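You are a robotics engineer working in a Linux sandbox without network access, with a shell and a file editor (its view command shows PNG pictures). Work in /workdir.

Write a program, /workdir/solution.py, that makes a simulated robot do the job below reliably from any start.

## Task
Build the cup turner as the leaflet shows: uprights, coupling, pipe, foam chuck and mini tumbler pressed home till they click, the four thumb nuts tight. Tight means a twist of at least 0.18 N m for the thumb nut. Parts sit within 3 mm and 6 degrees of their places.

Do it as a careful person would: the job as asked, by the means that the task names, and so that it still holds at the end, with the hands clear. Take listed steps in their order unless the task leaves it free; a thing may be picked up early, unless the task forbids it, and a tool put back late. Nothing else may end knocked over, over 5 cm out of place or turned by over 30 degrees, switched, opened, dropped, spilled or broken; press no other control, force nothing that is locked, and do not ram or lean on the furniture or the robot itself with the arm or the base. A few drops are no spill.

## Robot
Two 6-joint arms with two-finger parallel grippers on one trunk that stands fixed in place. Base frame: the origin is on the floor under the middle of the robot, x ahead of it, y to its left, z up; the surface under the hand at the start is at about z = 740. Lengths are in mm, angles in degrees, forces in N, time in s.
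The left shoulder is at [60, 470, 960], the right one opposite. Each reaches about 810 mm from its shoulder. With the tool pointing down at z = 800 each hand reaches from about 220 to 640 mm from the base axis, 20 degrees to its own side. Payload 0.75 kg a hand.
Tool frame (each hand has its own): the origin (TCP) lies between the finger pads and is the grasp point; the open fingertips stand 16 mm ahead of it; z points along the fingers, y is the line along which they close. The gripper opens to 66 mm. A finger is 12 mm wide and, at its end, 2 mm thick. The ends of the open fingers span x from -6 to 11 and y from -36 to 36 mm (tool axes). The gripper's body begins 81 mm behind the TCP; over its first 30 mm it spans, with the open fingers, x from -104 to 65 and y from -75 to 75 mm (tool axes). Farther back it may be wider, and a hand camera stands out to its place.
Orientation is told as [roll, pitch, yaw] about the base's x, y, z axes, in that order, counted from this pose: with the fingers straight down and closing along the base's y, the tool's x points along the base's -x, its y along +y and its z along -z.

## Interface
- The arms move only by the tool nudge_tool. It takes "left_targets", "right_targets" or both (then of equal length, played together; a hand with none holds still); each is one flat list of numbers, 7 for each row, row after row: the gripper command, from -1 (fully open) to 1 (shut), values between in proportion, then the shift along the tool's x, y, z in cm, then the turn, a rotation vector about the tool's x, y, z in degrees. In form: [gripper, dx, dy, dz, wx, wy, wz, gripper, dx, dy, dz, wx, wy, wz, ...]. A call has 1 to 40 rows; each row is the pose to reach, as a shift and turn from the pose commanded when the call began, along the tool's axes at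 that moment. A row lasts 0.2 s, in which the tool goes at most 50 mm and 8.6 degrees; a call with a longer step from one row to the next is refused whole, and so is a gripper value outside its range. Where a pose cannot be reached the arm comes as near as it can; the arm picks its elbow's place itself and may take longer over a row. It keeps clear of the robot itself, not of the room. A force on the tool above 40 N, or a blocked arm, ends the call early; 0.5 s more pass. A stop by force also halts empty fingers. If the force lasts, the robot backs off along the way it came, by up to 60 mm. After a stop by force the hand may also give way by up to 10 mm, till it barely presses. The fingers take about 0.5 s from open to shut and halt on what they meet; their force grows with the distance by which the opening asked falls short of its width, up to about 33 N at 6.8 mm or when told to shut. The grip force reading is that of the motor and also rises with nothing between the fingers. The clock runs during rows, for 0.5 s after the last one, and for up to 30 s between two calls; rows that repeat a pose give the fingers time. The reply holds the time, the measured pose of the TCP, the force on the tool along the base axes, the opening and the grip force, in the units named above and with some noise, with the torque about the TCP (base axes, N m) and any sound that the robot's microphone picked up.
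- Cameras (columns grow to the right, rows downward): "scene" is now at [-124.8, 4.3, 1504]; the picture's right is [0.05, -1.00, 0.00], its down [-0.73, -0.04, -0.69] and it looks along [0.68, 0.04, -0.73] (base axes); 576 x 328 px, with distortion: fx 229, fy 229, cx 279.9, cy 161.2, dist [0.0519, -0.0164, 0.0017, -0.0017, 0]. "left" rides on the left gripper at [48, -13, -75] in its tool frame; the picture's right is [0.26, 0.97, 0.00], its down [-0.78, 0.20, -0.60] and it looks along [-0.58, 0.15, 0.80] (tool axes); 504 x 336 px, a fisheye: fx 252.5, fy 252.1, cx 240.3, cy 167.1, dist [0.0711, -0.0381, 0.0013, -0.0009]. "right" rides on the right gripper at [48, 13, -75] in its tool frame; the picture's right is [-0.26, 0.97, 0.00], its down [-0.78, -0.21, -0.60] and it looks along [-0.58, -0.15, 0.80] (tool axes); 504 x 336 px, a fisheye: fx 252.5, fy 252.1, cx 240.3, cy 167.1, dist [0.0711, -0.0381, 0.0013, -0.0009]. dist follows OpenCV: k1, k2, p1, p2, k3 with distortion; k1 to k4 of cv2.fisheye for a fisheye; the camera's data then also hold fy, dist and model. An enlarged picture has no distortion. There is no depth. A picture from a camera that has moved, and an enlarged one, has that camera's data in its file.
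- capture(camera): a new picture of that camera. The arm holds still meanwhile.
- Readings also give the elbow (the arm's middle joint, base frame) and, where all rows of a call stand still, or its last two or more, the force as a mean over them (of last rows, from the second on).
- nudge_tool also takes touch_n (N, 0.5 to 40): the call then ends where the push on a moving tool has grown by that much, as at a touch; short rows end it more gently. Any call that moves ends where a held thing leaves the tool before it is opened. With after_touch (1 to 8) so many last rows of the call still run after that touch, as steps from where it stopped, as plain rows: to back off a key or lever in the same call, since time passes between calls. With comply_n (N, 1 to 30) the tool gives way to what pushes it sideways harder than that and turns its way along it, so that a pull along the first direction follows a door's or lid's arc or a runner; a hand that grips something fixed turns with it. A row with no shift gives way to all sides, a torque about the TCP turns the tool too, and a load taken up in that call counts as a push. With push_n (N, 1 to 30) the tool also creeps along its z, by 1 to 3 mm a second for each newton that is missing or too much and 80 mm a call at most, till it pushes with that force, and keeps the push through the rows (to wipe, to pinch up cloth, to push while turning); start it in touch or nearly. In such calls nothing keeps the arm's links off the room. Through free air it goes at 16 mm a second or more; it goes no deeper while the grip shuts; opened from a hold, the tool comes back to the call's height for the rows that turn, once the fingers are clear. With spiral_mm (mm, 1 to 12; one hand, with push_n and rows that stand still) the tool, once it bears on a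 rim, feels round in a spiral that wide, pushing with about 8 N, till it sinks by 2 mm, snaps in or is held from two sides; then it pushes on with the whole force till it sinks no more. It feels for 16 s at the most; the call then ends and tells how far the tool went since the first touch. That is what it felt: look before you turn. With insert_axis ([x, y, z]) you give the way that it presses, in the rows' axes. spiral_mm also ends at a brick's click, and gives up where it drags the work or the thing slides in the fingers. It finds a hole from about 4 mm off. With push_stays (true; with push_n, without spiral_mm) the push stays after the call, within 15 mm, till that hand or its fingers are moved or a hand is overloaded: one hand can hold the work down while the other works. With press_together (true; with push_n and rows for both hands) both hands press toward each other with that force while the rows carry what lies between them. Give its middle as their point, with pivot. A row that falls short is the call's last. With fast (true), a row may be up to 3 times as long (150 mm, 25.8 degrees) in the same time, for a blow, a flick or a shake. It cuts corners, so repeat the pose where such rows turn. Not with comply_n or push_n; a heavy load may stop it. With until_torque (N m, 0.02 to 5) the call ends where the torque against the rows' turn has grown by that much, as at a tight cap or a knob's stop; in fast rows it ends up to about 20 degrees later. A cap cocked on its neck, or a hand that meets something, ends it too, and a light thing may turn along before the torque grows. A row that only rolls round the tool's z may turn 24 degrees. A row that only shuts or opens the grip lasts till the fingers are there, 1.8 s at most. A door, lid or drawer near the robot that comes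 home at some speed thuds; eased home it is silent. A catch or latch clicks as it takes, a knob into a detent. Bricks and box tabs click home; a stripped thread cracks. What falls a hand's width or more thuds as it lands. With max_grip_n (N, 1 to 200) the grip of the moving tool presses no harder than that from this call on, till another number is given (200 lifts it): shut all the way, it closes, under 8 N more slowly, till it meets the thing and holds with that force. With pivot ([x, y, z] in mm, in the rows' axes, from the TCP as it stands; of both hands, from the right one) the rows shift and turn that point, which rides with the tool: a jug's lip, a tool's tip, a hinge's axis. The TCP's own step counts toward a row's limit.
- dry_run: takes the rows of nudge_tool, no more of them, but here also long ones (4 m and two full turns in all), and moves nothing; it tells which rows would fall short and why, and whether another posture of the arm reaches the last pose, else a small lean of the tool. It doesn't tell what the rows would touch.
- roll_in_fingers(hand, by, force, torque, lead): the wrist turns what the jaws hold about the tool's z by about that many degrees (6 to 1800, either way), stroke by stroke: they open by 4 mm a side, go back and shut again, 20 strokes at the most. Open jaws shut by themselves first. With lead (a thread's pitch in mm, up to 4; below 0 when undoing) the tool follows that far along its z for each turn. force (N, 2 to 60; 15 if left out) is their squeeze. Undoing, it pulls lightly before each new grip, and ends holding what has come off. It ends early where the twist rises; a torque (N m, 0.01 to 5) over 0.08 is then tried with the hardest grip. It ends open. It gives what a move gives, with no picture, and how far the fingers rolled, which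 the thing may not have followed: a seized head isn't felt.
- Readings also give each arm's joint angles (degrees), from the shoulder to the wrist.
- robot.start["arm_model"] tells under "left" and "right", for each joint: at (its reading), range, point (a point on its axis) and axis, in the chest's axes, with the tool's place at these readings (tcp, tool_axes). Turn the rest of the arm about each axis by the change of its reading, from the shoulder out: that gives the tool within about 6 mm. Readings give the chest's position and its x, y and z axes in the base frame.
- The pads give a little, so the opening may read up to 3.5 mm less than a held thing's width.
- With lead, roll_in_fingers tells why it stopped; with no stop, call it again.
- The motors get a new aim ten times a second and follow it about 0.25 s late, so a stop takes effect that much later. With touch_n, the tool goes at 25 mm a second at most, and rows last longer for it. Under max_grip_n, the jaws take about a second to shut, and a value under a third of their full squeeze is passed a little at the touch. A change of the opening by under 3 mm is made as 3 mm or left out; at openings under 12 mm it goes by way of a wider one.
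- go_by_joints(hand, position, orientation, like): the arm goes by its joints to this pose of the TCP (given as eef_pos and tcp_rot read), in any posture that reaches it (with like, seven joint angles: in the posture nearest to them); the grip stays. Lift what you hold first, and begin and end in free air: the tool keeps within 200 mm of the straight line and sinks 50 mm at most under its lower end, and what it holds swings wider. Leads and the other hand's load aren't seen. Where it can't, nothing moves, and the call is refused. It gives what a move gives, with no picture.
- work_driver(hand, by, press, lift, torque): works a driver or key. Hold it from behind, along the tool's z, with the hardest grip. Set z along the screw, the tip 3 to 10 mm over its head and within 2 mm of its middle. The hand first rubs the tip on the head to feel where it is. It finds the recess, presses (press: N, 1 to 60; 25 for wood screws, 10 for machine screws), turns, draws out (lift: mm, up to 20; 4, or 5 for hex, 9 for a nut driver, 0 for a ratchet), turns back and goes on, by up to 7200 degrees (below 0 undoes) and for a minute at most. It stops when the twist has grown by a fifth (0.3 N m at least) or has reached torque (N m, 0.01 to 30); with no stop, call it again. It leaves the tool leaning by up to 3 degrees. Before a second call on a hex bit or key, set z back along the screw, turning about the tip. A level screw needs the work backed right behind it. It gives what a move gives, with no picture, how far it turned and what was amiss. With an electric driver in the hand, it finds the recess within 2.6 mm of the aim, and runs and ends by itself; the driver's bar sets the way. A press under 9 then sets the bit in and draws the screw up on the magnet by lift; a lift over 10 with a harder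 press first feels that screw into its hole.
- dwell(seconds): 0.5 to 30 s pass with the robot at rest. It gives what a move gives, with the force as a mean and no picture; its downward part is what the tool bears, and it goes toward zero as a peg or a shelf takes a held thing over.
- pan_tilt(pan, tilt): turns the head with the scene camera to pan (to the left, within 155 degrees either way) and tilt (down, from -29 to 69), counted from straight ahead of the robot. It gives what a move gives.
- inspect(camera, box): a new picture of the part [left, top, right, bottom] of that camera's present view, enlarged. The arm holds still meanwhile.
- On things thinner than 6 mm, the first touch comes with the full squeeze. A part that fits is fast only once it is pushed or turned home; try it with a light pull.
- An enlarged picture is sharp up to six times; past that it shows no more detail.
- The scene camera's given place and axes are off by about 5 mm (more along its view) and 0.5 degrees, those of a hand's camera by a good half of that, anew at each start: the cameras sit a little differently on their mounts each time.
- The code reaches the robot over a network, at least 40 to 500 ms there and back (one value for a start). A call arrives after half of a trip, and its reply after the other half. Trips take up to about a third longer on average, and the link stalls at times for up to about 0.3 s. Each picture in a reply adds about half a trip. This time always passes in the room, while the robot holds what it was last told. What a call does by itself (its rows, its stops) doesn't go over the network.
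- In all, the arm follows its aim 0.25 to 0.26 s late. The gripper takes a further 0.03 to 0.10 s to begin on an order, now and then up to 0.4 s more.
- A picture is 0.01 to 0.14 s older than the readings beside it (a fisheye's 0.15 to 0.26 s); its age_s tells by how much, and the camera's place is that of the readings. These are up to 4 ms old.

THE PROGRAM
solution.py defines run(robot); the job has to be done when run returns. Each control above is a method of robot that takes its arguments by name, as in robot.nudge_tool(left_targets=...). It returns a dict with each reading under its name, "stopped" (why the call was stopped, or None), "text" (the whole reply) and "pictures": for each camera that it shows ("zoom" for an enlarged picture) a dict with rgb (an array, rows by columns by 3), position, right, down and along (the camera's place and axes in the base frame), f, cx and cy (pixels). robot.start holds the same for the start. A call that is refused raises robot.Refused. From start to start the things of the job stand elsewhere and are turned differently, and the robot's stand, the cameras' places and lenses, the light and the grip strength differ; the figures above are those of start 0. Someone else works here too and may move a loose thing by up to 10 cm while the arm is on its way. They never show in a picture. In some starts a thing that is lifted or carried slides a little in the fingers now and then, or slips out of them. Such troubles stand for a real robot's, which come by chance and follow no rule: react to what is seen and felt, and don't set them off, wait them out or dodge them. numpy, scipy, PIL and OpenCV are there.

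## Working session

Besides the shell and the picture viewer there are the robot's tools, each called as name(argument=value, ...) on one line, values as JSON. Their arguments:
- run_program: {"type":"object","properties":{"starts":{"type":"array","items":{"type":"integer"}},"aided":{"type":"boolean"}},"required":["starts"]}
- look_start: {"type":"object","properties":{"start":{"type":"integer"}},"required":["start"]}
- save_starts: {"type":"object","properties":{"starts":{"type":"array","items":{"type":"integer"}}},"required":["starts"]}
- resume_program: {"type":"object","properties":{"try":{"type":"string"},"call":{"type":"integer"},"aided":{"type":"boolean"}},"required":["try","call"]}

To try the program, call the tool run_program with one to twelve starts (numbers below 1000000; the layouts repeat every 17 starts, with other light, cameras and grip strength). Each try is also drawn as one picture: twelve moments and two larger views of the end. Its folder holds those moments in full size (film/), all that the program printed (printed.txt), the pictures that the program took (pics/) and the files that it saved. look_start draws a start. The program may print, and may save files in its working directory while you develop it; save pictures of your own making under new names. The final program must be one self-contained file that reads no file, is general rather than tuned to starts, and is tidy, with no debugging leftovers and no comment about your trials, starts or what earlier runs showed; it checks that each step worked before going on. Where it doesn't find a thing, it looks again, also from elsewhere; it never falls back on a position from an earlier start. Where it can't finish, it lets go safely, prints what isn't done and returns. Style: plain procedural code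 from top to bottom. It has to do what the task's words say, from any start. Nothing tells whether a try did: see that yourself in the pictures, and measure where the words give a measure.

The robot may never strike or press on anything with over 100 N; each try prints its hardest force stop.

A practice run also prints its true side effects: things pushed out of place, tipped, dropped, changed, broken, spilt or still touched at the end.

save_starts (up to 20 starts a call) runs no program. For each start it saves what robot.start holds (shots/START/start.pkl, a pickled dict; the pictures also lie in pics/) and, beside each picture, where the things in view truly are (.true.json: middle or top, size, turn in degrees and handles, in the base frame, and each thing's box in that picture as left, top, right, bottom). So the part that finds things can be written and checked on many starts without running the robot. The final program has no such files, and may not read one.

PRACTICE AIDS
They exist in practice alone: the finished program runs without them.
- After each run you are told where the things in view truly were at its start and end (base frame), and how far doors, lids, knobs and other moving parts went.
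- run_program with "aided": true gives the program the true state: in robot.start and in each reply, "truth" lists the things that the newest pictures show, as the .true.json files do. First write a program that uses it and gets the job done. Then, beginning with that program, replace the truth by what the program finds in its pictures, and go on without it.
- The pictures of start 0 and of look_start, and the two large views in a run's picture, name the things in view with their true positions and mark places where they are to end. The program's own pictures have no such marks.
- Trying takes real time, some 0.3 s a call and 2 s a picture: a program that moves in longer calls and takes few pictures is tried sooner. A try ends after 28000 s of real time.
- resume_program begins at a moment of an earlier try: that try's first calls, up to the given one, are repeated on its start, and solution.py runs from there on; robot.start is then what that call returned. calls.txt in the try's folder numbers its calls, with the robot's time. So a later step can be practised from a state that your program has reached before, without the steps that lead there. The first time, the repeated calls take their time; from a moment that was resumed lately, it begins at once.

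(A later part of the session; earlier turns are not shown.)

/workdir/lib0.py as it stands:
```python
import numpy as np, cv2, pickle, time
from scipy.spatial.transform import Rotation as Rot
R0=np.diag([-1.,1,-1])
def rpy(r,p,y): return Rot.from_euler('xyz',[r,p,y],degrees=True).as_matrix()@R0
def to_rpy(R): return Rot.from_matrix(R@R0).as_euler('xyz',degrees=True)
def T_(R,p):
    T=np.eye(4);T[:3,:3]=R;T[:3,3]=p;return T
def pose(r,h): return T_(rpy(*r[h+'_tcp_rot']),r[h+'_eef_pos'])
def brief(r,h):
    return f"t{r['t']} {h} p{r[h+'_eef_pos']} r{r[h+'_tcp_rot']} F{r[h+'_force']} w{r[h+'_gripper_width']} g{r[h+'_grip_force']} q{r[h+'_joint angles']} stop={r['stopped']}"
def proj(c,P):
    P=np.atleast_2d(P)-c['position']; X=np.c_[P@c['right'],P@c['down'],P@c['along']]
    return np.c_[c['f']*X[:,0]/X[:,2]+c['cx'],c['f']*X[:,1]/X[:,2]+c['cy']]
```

run_program(starts=[1])

```text
start 1: the program ran to its end; ended at 133 s after 121 calls; force stops 0; side effects: none; picture: runs/006_start1/film.png
truly, at the start (base frame, mm): turner base middle [459.0, 58.0, 753.0], turned 15.0 degrees; motor clamp middle [415.0, 490.0, 767.0], turned -90.0 degrees; thick washer middle [323.0, 491.0, 760.0], turned 90.0 degrees; thick washer middle [323.0, 437.0, 760.0], turned 90.0 degrees; pipe clamp middle [415.0, 418.0, 760.0], turned -90.0 degrees; thick washer middle [323.0, 383.0, 760.0], turned 90.0 degrees; thick washer middle [323.0, 329.0, 760.0], turned 90.0 degrees; gear motor middle [535.0, 341.0, 777.0], turned 179.0 degrees; drip pan middle [387.0, -209.0, 758.0], turned -87.0 degrees; cord peg middle [393.0, -315.0, 786.0], turned 93.0 degrees; cord peg middle [396.0, -351.0, 786.0], turned 93.0 degrees; motor upright middle [535.0, 490.0, 823.0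], turned -90.0 degrees; thumb nut middle [309.0, -161.0, 757.0], turned 130.0 degrees; thumb nut middle [307.0, -220.0, 757.0], turned -91.0 degrees; pipe upright middle [535.0, 418.0, 816.0], turned -90.0 degrees; thumb nut middle [322.0, -290.0, 762.0], turned 93.0 degrees
truly, at the end (base frame, mm): turner base middle [459.0, 58.0, 753.0], turned 15.0 degrees; motor clamp middle [415.0, 490.0, 767.0], turned -90.0 degrees; thick washer middle [323.0, 491.0, 760.0], turned 90.0 degrees; thick washer middle [323.0, 437.0, 760.0], turned 90.0 degrees; pipe clamp middle [415.0, 418.0, 760.0], turned -90.0 degrees; thick washer middle [323.0, 383.0, 760.0], turned 90.0 degrees; thick washer middle [323.0, 329.0, 760.0], turned 90.0 degrees; gear motor middle [535.0, 341.0, 777.0], turned 179.0 degrees; drip pan middle [372.0, -251.0, 758.0], turned -79.0 degrees; cord peg middle [399.0, -220.0, 753.0], turned 12.0 degrees; cord peg middle [401.0, -388.0, 786.0], turned 104.0 degrees; motor upright middle [535.0, 490.0, 823.0], turned -90.0 degrees; thumb nut middle [286.0, -213.0, 757.0], turned 150.0 degrees; thumb nut middle [293.0, -273.0, 757.0], turned -84.0 degrees; pipe upright middle [535.0, 418.0, 816.0], turned -90.0 degrees; thumb nut middle [319.0, -342.0, 762.0], turned 104.0 degrees
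6 3.1
pan t85.1 right p[385.0, -212.5, 825.4] r[-0.5, 0.4, 0.1] F[-2.9, -2.6, -0.5] w65.9 g0.1 q[38.5, 24.6, 0.0, 102.9, -0.2, 53.2, 38.4] stop=None 1.5 1.5 1.5
pegs t88.3 right p[389.7, -333.7, 837.9] r[-0.8, 1.9, 0.1] F[3.8, 0.7, -1.0] w65.9 g0.0 q[22.5, 15.3, 0.0, 115.5, -0.1, 51.3, 22.4] stop=None 1.8 3.9 1.7
foam t92.2 right p[475.0, -183.5, 823.5] r[-0.9, -0.4, -70.0] F[-4.3, -2.8, 0.4] w65.9 g0.1 q[34.7, 39.6, 0.0, 76.1, -0.1, 65.2, 104.7] stop=None 4.2 2.5 3.1
foam2 t97.5 right p[475.9, -182.6, 823.3] r[0.7, 0.6, 89.6] F[-1.5, -0.8, 0.3] w65.9 g0.0 q[34.7, 39.9, 0.0, 75.6, -0.2, 65.5, -54.8] stop=None 3.0 1.5 2.9
tumb t102.7 right p[479.6, -281.1, 830.9] r[-2.6, -0.6, -79.7] F[4.7, 1.6, -1.7] w65.9 g0.0 q[24.2, 32.2, 0.0, 88.1, 0.1, 62.3, 103.8] stop=None 3.5 1.6 3.0
tumb2 t107.0 right p[479.6, -301.2, 831.5] r[-0.9, 2.2, -0.2] F[5.0, 2.1, -1.4] w65.9 g0.0 q[21.9, 30.7, 0.0, 90.7, 0.0, 61.0, 22.1] stop=None 2.1 1.1 1.4
pipe t110.1 right p[525.8, -244.0, 862.1] r[-0.5, -13.5, -0.1] F[-4.1, -1.8, 1.9] w65.9 g0.1 q[28.5, 31.2, 0.0, 84.3, -8.6, 53.2, 33.2] stop=None 1.2 2.1 2.6
pipe2 t114.0 right p[537.3, -167.6, 822.2] r[-1.2, -29.5, -29.6] F[-4.0, -4.7, 0.5] w65.9 g0.1 q[42.0, 46.4, 0.0, 68.8, -32.9, 60.4, 87.4] stop=None 1.2 1.1 2.8
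pipe3 t119.3 right p[543.8, -331.0, 807.0] r[2.4, 0.8, 90.2] F[5.1, 1.4, -2.0] w65.9 g0.2 q[16.1, 42.0, 0.0, 75.0, -0.1, 65.5, -74.1] stop=None 3.7 1.5 2.8
t120.9 left p[249.6, 400.3, 1046.0] r[0.3, 0.7, 0.2] F[0.5, -0.7, -0.7] w65.9 g0.1 q[20.2, -29.3, 0.0, 120.2, 0.0, 89.9, 20.4] stop=None
t122.3 left p[249.4, 400.2, 1046.1] r[0.2, 0.8, 0.2] F[0.2, -0.4, -1.4] w43.0 g0.1 q[20.2, -29.3, 0.0, 120.2, 0.1, 90.0, 20.3] stop=None
t123.7 left p[249.4, 400.3, 1046.2] r[0.2, 0.8, 0.2] F[0.4, -1.2, 0.3] w20.0 g0.0 q[20.2, -29.3, 0.0, 120.2, 0.1, 90.0, 20.3] stop=None
t125.3 left p[249.5, 400.7, 1046.3] r[0.1, 0.8, 0.3] F[-1.1, -0.7, -1.3] w0.0 g25.6 q[20.0, -29.3, 0.0, 120.2, 0.2, 90.0, 20.2] stop=None
t128.5 right p[397.3, -430.0, 889.5] r[-0.1, 1.9, 0.3] F[4.4, 0.4, -0.7] w65.9 g0.0 q[6.7, 6.7, 0.0, 116.0, 0.1, 59.3, 6.3] stop=None
t129.9 right p[397.4, -430.0, 889.5] r[-0.1, 1.9, 0.2] F[4.3, 0.1, -1.2] w43.0 g0.0 q[6.7, 6.7, 0.0, 116.0, 0.1, 59.3, 6.4] stop=None
t131.3 right p[397.2, -430.1, 889.7] r[-0.1, 1.9, 0.2] F[4.2, -0.1, -0.4] w20.0 g0.2 q[6.7, 6.6, 0.0, 116.1, 0.2, 59.2, 6.4] stop=None
t132.7 right p[397.3, -430.1, 889.5] r[-0.1, 1.8, 0.1] F[3.1, 0.8, 0.0] w0.0 g26.1 q[6.7, 6.5, 0.0, 116.1, 0.2, 59.1, 6.4] stop=None
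```

```bash
cd /workdir; head -19 runs/006_start1/printed.txt | cut -c1-150; cat > tools/m2.py <<'E'
import pickle,cv2,numpy as np,sys
D=pickle.load(open(sys.argv[1],'rb')); out=sys.argv[2]; cols=int(sys.argv[3])
ims=[]
for a in sys.argv[4:]:
    n,k=a.split(':')
    d=D[int(n)] if n.isdigit() else [d for d in D if d['name']==n][0]
    im=d['pics'][int(k)]['rgb'][:,:,::-1].copy()
    cv2.putText(im,a,(3,12),0,0.4,(0,255,255),1); ims.append(im)
h=max(i.shape[0] for i in ims);w=max(i.shape[1] for i in ims)
m=np.zeros(((len(ims)+cols-1)//cols*h,cols*w,3),np.uint8)
for k,i in enumerate(ims): m[k//cols*h:k//cols*h+i.shape[0],k%cols*w:k%cols*w+i.shape[1]]=i
cv2.imwrite(out,m); print(m.shape)
E
python3 tools/m2.py runs/006_start1/data.pkl /tmp/m.png 4 base:1 base2:1 base3:1 washer:1 coupling:1 coupling2:1 coupling3:1 motor:0 motor2:0 up1:0 up2:0 up3:0
```

```text
base t4.8 left p[437.7, 61.3, 891.8] r[0.8, 0.7, 0.1] F[-2.7, 2.7, -0.3] w65.9 g0.2 q[47.3, 47.5, 0.0, 47.7, 0.0, 85.9, 47.3] stop=None 1.4 1.4 2.9
base2 t8.4 left p[376.8, 56.7, 795.1] r[2.2, 1.7, 0.0] F[5.0, -6.1, -1.8] w65.9 g0.0 q[52.5, 46.7, 0.0, 68.5, 0.0, 67.7, 52.5] stop=None 1.6 1.6 2.6
base3 t12.3 left p[474.2, 64.8, 802.6] r[-0.1, -17.1, -45.0] F[4.5, -4.5, -0.8] w65.9 g0.1 q[44.3, 44.9, 0.0, 72.4, 0.5, 45.7, -1.1] stop=None 1.3 1.7
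trayL t16.2 left p[398.5, 329.6, 887.7] r[0.6, 1.7, -0.3] F[4.1, -2.2, -1.5] w65.9 g0.0 q[22.5, 11.1, 0.0, 110.2, 0.1, 60.6, 22.1] stop=None 1.6 1.4 3
washer t19.9 left p[323.3, 329.4, 789.9] r[0.1, 0.1, -0.1] F[1.3, 0.1, 2.6] w65.9 g0.0 q[28.1, 13.9, 0.0, 131.7, 0.0, 34.6, 27.9] stop=None 1.4 1.1 2.
coupling t23.5 left p[410.1, 342.6, 795.6] r[0.2, 0.8, 0.0] F[-3.6, 1.6, 0.3] w65.9 g0.1 q[20.0, 22.5, 0.0, 114.3, 0.1, 44.0, 19.9] stop=None 1.0 2.0 
coupling2 t27.8 left p[407.0, 344.7, 797.7] r[2.1, -0.6, 90.0] F[-0.2, 0.7, -1.8] w65.9 g0.1 q[19.8, 22.5, 0.0, 113.9, 0.2, 45.7, 109.6] stop=None 2.1
coupling3 t33.3 left p[408.4, 344.9, 798.2] r[-1.8, 0.8, -89.7] F[0.7, -0.8, -2.4] w65.9 g0.1 q[19.8, 22.4, 0.0, 113.8, -0.3, 45.7, -69.7] stop=None 3
motor t38.7 left p[530.9, 325.6, 843.7] r[1.0, -0.3, 89.8] F[-5.0, 1.3, 0.3] w65.9 g0.1 q[17.0, 35.7, 0.0, 79.0, 0.1, 66.3, 106.7] stop=None 3.3 1.3 3
motor2 t43.0 left p[504.6, 336.3, 830.1] r[0.8, 2.4, 0.2] F[4.1, -1.4, -2.1] w65.9 g0.1 q[16.8, 33.0, 0.0, 86.9, 0.0, 62.6, 16.9] stop=None 2.1 1.5 2.
up0 t46.5 left p[506.3, 335.6, 936.5] r[0.9, 2.8, 0.1] F[-0.8, 0.4, -1.9] w65.9 g0.0 q[16.8, 25.9, 0.0, 77.3, 0.0, 79.9, 16.8] stop=None 1.3 2.1 1.5
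up1 t49.7 left p[533.9, 449.1, 935.8] r[0.1, 0.6, 0.0] F[0.4, 0.1, 1.1] w65.9 g0.0 q[2.6, 25.9, 0.0, 77.3, -0.1, 77.5, 2.6] stop=None 1.4 1.3 1.4
up2 t53.7 left p[534.0, 449.2, 934.4] r[0.8, 0.1, 89.7] F[-0.9, -0.4, 1.7] w65.9 g0.0 q[2.5, 26.0, 0.0, 77.3, 0.2, 77.4, 92.1] stop=None 2.4 1.5 1.4
up3 t58.9 left p[533.9, 449.7, 933.5] r[-0.8, -0.1, -89.8] F[-1.7, -0.3, 0.2] w65.9 g0.0 q[2.4, 26.1, 0.0, 77.4, 0.1, 77.3, -87.5] stop=None 2.8 2.0 1
up4 t62.9 left p[414.0, 450.4, 928.6] r[0.2, 1.9, 0.1] F[4.9, -0.2, 0.1] w65.9 g0.0 q[3.2, 5.6, 0.0, 108.9, -0.1, 67.5, 3.3] stop=None 1.7 1.1 1.8
clamp t67.0 left p[404.5, 459.0, 838.9] r[-0.2, 0.1, -90.0] F[0.5, -0.6, 1.7] w65.9 g0.0 q[1.9, 12.5, 0.0, 119.7, -0.1, 48.1, -88.1] stop=None 1.6 1.2
clamp2 t72.0 left p[394.9, 431.2, 829.0] r[0.3, 0.0, 69.7] F[-0.5, 0.3, 2.1] w65.9 g0.1 q[6.7, 12.8, 0.0, 121.8, -0.1, 45.7, 76.4] stop=None 3.1 1.5 1
trayR t77.6 right p[417.1, -253.8, 895.1] r[-0.7, 0.9, 0.1] F[-3.0, -3.5, 0.6] w65.9 g0.1 q[31.3, 18.4, 0.0, 97.4, -0.1, 65.3, 31.2] stop=None 1.4 2.1
nut t81.4 right p[318.0, -293.7, 790.8] r[-1.2, 1.5, 0.1] F[1.9, 2.0, -2.3] w65.9 g0.1 q[34.4, 16.2, 0.0, 127.3, -0.2, 38.4, 34.4] stop=None 1.6 1.6 3
(1512, 2016, 3)
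```

View /tmp/m.png

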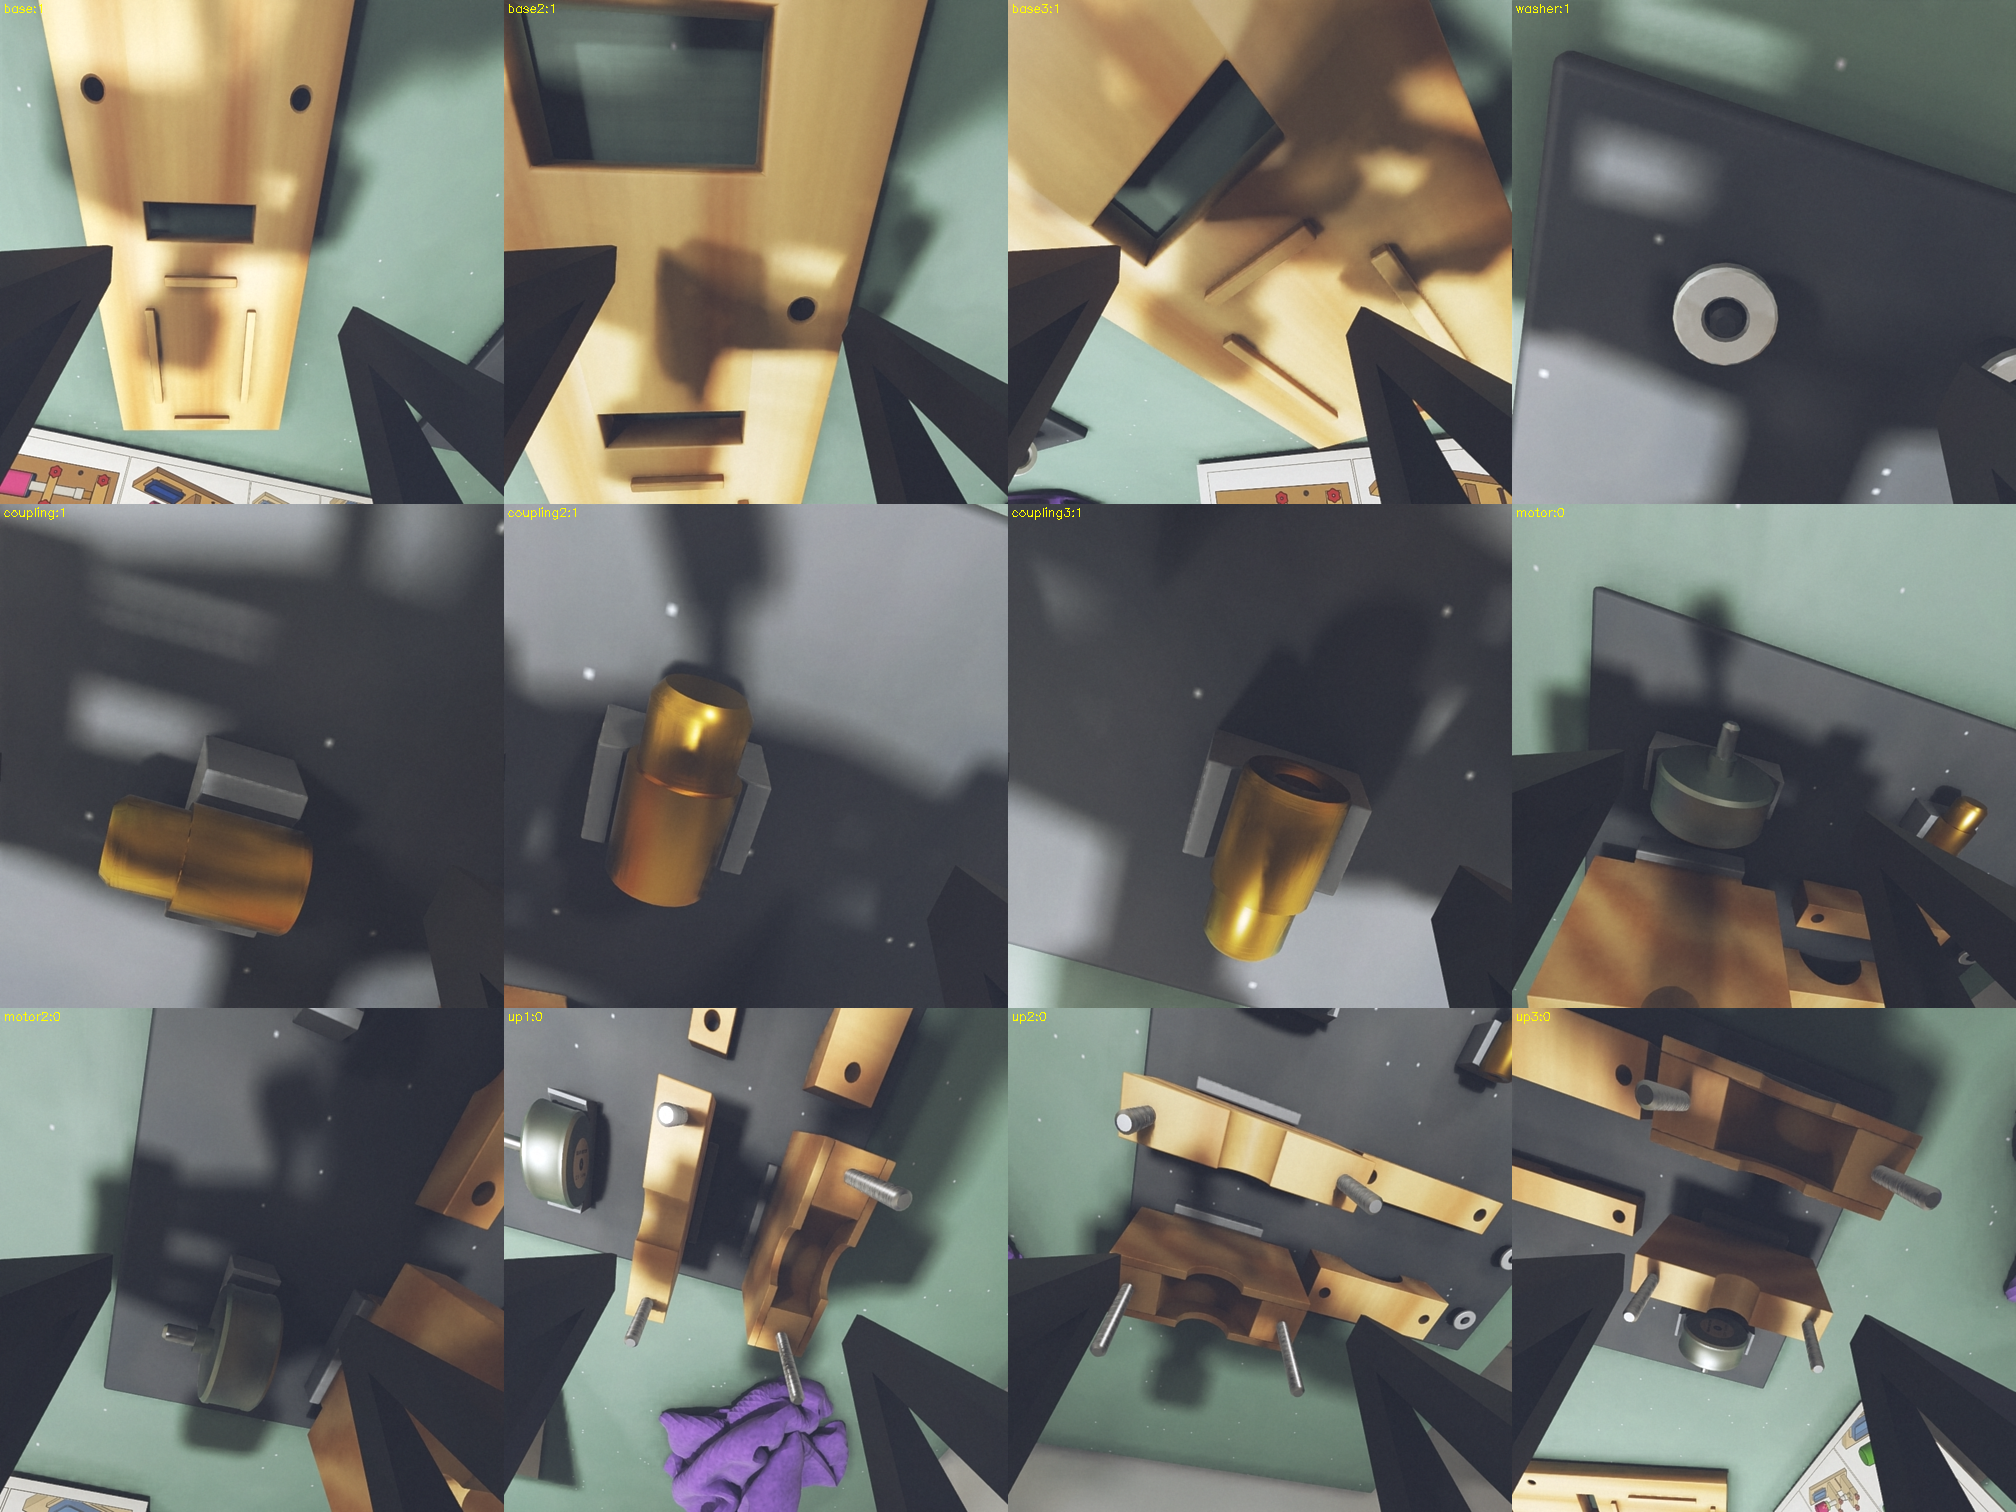

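```bash
cd /workdir; python3 tools/m2.py runs/006_start1/data.pkl /tmp/m.png 4 nut:1 pan:0 foam:1 foam2:1 tumb:0 pipe2:1 pipe3:1 clamp:0 28:0 30:0 31:0 35:0
```

```text
(1512, 2016, 3)
```

View /tmp/m.png

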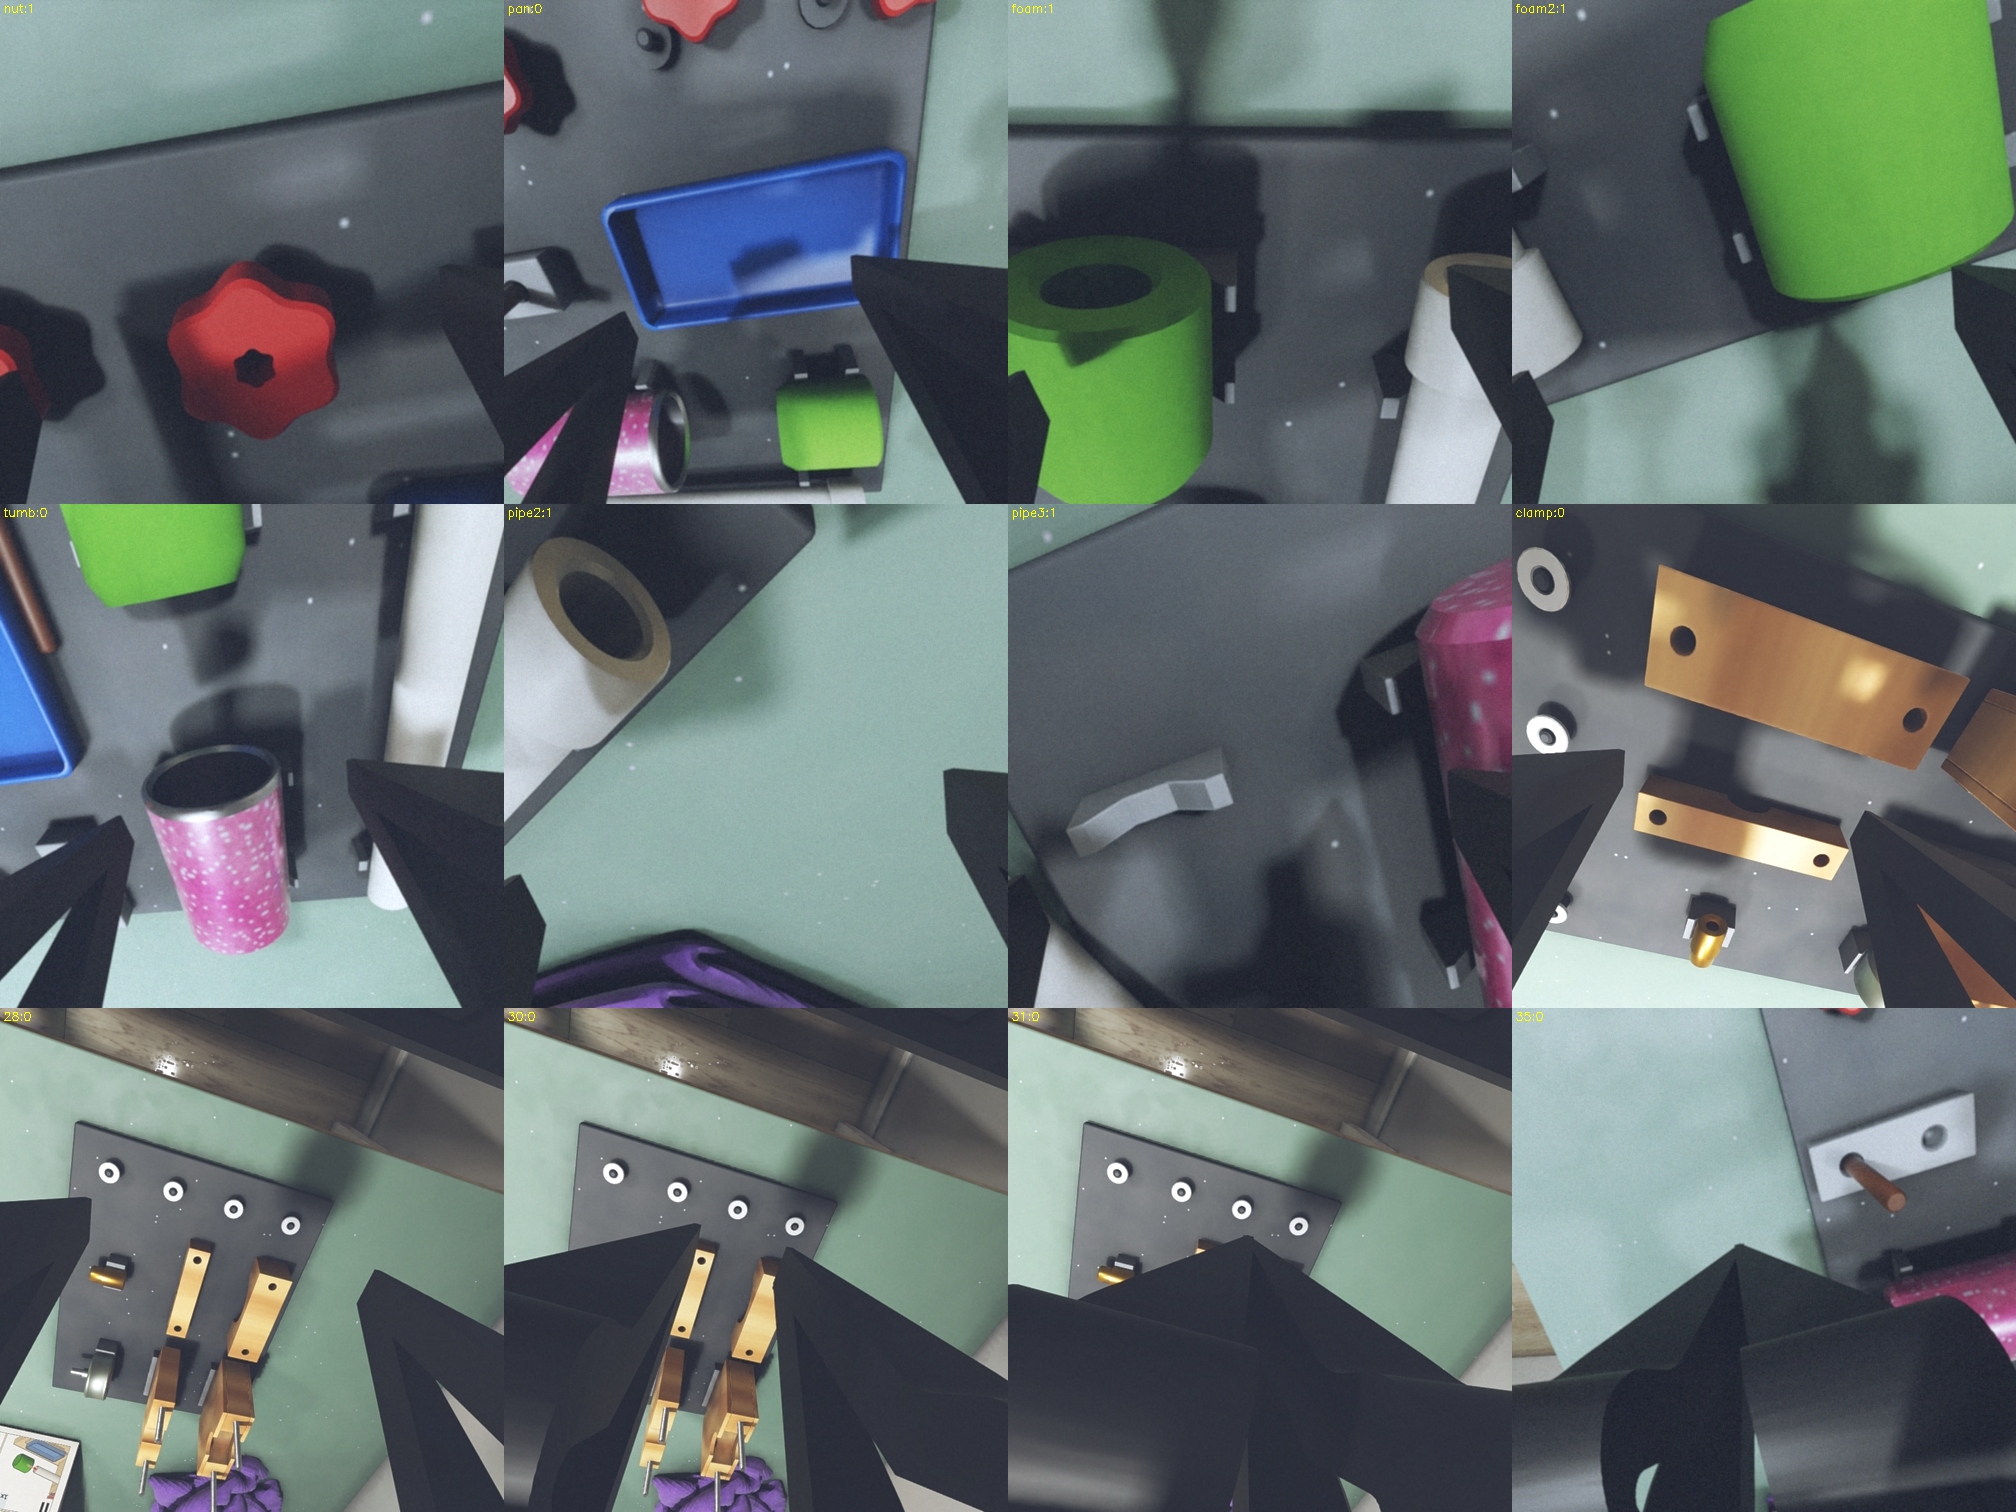

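```bash
cd /workdir
cat >> lib0.py <<'E'
def rx(a): c,s=np.cos(a),np.sin(a); return np.array([[1,0,0],[0,c,-s],[0,s,c]])
def ry(a): c,s=np.cos(a),np.sin(a); return np.array([[c,0,s],[0,1,0],[-s,0,c]])
def rz(a): c,s=np.cos(a),np.sin(a); return np.array([[c,-s,0],[s,c,0],[0,0,1]])
SG={'left':-1,'right':1}
FL=np.array([[0,0,1.],[0,1,0],[-1,0,0]])
def fk(h,q):
    s=SG[h]; q=np.radians(q)
    R=rz(s*q[0])@ry(q[1]); p=np.array([60,-s*470,960.])+R@[60,0,300]
    R=R@ry(q[2]-np.pi/2); p=p+R@[300,0,0]
    R=R@rx(s*q[3])@ry(q[4])@rx(s*q[5]); p=p+R@[199.8,0,0]
    return T_(R@FL,p)
def ik(h,T,near):
    s=SG[h]; w=T[:3,3]-199.8*T[:3,2]-[60,-s*470,960]
    a=np.arctan2(w[1],w[0]); r=np.hypot(w[0],w[1]); d=np.hypot(r,w[2]); L=np.hypot(60,300)
    if d>L+300: return None
    up=np.arctan2(w[2],r)+np.arccos((L*L+d*d-9e4)/(2*L*d))
    q1=np.pi/2-up-np.arctan2(60,300)
    fo=np.arctan2(L*np.sin(up)-w[2],r-L*np.cos(up))
    M=(rz(a)@ry(fo)).T@T[:3,:3]@FL.T
    b=np.arccos(np.clip(M[0,0],-1,1)); c=np.arctan2(M[1,0],-M[2,0]); e=np.arctan2(M[0,1],M[0,2])
    A=np.degrees([[s*a,q1,fo-q1+np.pi/2,s*c,b,s*e],[s*a,q1,fo-q1+np.pi/2,s*c+np.pi,-b,s*e+np.pi]])
    A=near+(A-near+180)%360-180
    return A[np.abs(A-near).sum(1).argmin()]
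def q6(r,h): return np.delete(r[h+'_joint angles'],2)
def row(g,Tc,Tn):
    D=np.linalg.inv(Tc)@Tn
    return [g,*(D[:3,3]/10),*Rot.from_matrix(D[:3,:3]).as_rotvec(degrees=True)]
E
python3 - <<'E'
from lib0 import *
D=pickle.load(open('runs/006_start1/data.pkl','rb'))
np.set_printoptions(precision=2,suppress=True)
E=[]
for d in D:
    h=d['h'];q=q6(d['r'],h);T=pose(d['r'],h);F=fk(h,q)
    E.append([*(T[:3,3]-F[:3,3]),*Rot.from_matrix(T[:3,:3]@F[:3,:3].T).as_rotvec(degrees=True),np.abs(ik(h,T,q)-q).max()])
print(np.mean(E,0),np.std(E,0))
E
cat > solution.py <<'E'
import sys; sys.path.insert(0,'/workdir')
from lib0 import *
np.set_printoptions(precision=2,suppress=True,linewidth=200)
def run(robot):
    rng=np.random.default_rng(int(robot.start['left_eef_pos'][0]*10))
    log=[]
    C={}
    def go(P):
        for h in P:
            r=robot.go_by_joints(hand=h,position=P[h][0],orientation=P[h][1]); C[h]=T_(rpy(*P[h][1]),P[h][0])
        log.append(('go',dict(C),r,1)); return r
    def mv(N,n=1,hold=0):
        a={}
        for h in N:
            a[h+'_targets']=[]
            rw=np.array(row(-1,C[h],N[h]))
            for k in list(range(1,n+1))+[n]*hold: a[h+'_targets']+=[-1,*(rw[1:]*k/n)]
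            C[h]=N[h]
        r=robot.nudge_tool(**a); log.append(('mv',dict(C),r,n+hold)); return r
    for P in ({'left':([400,180,960],[0,0,0]),'right':([400,-200,930],[0,0,0])},{'left':([330,330,930],[0,0,60]),'right':([430,-50,930],[0,-25,50])}):
        r=go(P)
        for k in range(4): r=robot.dwell(seconds=1); log.append(('dw',dict(C),r,0))
        Q={h:ik(h,C[h],q6(r,h)) for h in C}
        for dq in [.3]*6+[-.3]*12+[2,.2,.2,0,0,-3,-.2,-.2,0,0,1,1,1]:
            for h in Q: Q[h]=Q[h]+dq*np.array([1,-1,-1,1,-1,1])
            r=mv({h:fk(h,Q[h]) for h in Q},2 if abs(dq)>1 else 1)
        for k in range(12):
            amp=rng.choice([1,3,10,25])
            N={h:T_(C[h][:3,:3],np.array(P[h][0])+rng.uniform(-1,1,3)*amp) for h in C}
            r=mv(N,2)
    pickle.dump(log,open('data.pkl','wb'))
E
```

```text
[-0.3   0.06  0.17 -0.01 -0.03  0.02  0.13] [0.27 0.34 0.34 0.05 0.06 0.06 0.04]
```

run_program(starts=[1,18])

```text
start 1: the program ran to its end; ended at 104 s after 98 calls; force stops 0; side effects: none; picture: runs/007_start1/film.png
truly, at the start (base frame, mm): turner base middle [459.0, 58.0, 753.0], turned 15.0 degrees; motor clamp middle [415.0, 490.0, 767.0], turned -90.0 degrees; thick washer middle [323.0, 491.0, 760.0], turned 90.0 degrees; thick washer middle [323.0, 437.0, 760.0], turned 90.0 degrees; pipe clamp middle [415.0, 418.0, 760.0], turned -90.0 degrees; thick washer middle [323.0, 383.0, 760.0], turned 90.0 degrees; thick washer middle [323.0, 329.0, 760.0], turned 90.0 degrees; gear motor middle [535.0, 341.0, 777.0], turned 179.0 degrees; drip pan middle [387.0, -209.0, 758.0], turned -87.0 degrees; cord peg middle [393.0, -315.0, 786.0], turned 93.0 degrees; cord peg middle [396.0, -351.0, 786.0], turned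 93.0 degrees; motor upright middle [535.0, 490.0, 823.0], turned -90.0 degrees; thumb nut middle [309.0, -161.0, 757.0], turned 130.0 degrees; thumb nut middle [307.0, -220.0, 757.0], turned -91.0 degrees; pipe upright middle [535.0, 418.0, 816.0], turned -90.0 degrees; thumb nut middle [322.0, -290.0, 762.0], turned 93.0 degrees
truly, at the end (base frame, mm): turner base middle [459.0, 58.0, 753.0], turned 15.0 degrees; motor clamp middle [415.0, 490.0, 767.0], turned -90.0 degrees; thick washer middle [323.0, 491.0, 760.0], turned 90.0 degrees; thick washer middle [323.0, 437.0, 760.0], turned 90.0 degrees; pipe clamp middle [415.0, 418.0, 760.0], turned -90.0 degrees; thick washer middle [323.0, 383.0, 760.0], turned 90.0 degrees; thick washer middle [323.0, 329.0, 760.0], turned 90.0 degrees; gear motor middle [535.0, 341.0, 777.0], turned 179.0 degrees; drip pan middle [387.0, -209.0, 758.0], turned -87.0 degrees; cord peg middle [393.0, -315.0, 786.0], turned 93.0 degrees; cord peg middle [396.0, -351.0, 786.0], turned 93.0 degrees; motor upright middle [535.0, 490.0, 823.0], turned -90.0 degrees; thumb nut middle [309.0, -161.0, 757.0], turned 130.0 degrees; thumb nut middle [307.0, -220.0, 757.0], turned -91.0 degrees; pipe upright middle [535.0, 418.0, 816.0], turned -90.0 degrees; thumb nut middle [322.0, -290.0, 762.0], turned 93.0 degrees

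start 18: the program ran to its end; ended at 105 s after 98 calls; force stops 0; side effects: none; picture: runs/007_start18/film.png
truly, at the start (base frame, mm): turner base middle [459.0, 58.0, 753.0], turned 15.0 degrees; motor clamp middle [415.0, 490.0, 767.0], turned -90.0 degrees; thick washer middle [323.0, 491.0, 760.0], turned 90.0 degrees; thick washer middle [323.0, 437.0, 760.0], turned 90.0 degrees; pipe clamp middle [415.0, 418.0, 760.0], turned -90.0 degrees; thick washer middle [323.0, 383.0, 760.0], turned 90.0 degrees; thick washer middle [323.0, 329.0, 760.0], turned 90.0 degrees; gear motor middle [535.0, 341.0, 777.0], turned 179.0 degrees; drip pan middle [387.0, -209.0, 758.0], turned -87.0 degrees; cord peg middle [393.0, -315.0, 786.0], turned 93.0 degrees; cord peg middle [396.0, -351.0, 786.0], turned 93.0 degrees; motor upright middle [535.0, 490.0, 823.0], turned -90.0 degrees; thumb nut middle [309.0, -161.0, 757.0], turned 130.0 degrees; thumb nut middle [307.0, -220.0, 757.0], turned -91.0 degrees; pipe upright middle [535.0, 418.0, 816.0], turned -90.0 degrees; thumb nut middle [322.0, -290.0, 762.0], turned 93.0 degrees
truly, at the end (base frame, mm): turner base middle [459.0, 58.0, 753.0], turned 15.0 degrees; motor clamp middle [415.0, 490.0, 767.0], turned -90.0 degrees; thick washer middle [323.0, 491.0, 760.0], turned 90.0 degrees; thick washer middle [323.0, 437.0, 760.0], turned 90.0 degrees; pipe clamp middle [415.0, 418.0, 760.0], turned -90.0 degrees; thick washer middle [323.0, 383.0, 760.0], turned 90.0 degrees; thick washer middle [323.0, 329.0, 760.0], turned 90.0 degrees; gear motor middle [535.0, 341.0, 777.0], turned 179.0 degrees; drip pan middle [387.0, -209.0, 758.0], turned -87.0 degrees; cord peg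 middle [393.0, -315.0, 786.0], turned 93.0 degrees; cord peg middle [396.0, -351.0, 786.0], turned 93.0 degrees; motor upright middle [535.0, 490.0, 823.0], turned -90.0 degrees; thumb nut middle [309.0, -161.0, 757.0], turned 130.0 degrees; thumb nut middle [307.0, -220.0, 757.0], turned -91.0 degrees; pipe upright middle [535.0, 418.0, 816.0], turned -90.0 degrees; thumb nut middle [322.0, -290.0, 762.0], turned 93.0 degrees
```

```bash
cd /workdir; cat > tools/dyn.py <<'E'
import sys; sys.path.insert(0,'/workdir')
from lib0 import *
try:
    import matplotlib; print('mpl')
except Exception as e: print(e)
def plot(series,fn,W=1800,H=170):
    im=np.full((H*len(series),W,3),255,np.uint8)
    for k,(name,ys) in enumerate(series):
        lo=min(np.min(y) for y in ys);hi=max(np.max(y) for y in ys)+1e-6
        for y,c in zip(ys,[(200,0,0),(0,0,200),(0,150,0),(0,0,0)]):
            P=np.c_[np.linspace(50,W-10,len(y)),k*H+H-8-(np.array(y)-lo)/(hi-lo)*(H-16)].astype(np.int32)
            cv2.polylines(im,[P],False,c,1)
            for p in P: cv2.circle(im,tuple(map(int,p)),2,c,-1)
        z=int(k*H+H-8-(0-lo)/(hi-lo)*(H-16))
        if lo<0<hi: cv2.line(im,(50,z),(W,z),(180,180,180))
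        cv2.putText(im,f'{hi:.1f} {name}',(0,k*H+14),0,.45,(0,0,0));cv2.putText(im,f'{lo:.1f}',(0,k*H+H-4),0,.45,(0,0,0))
        cv2.line(im,(0,k*H),(W,k*H),(0,0,0))
    cv2.imwrite(fn,im)
if __name__=='__main__':
    S=[[] for j in range(6)]
    for f,h in (('007_start1','left'),('007_start18','left'),('007_start1','right')):
        L=pickle.load(open(f'runs/{f}/data.pkl','rb'))
        q=np.array([ik(h,pose(r,h),q6(r,h)) for k,C,r,n in L]); c=np.array([ik(h,C[h],q6(r,h)) for k,C,r,n in L])
        for j in range(6): S[j].append(q[:,j]-c[:,j])
    plot([(f'j{j}',S[j]) for j in range(6)],'/tmp/m.png')
E
python3 tools/dyn.py
```

```text
No module named 'matplotlib'
```

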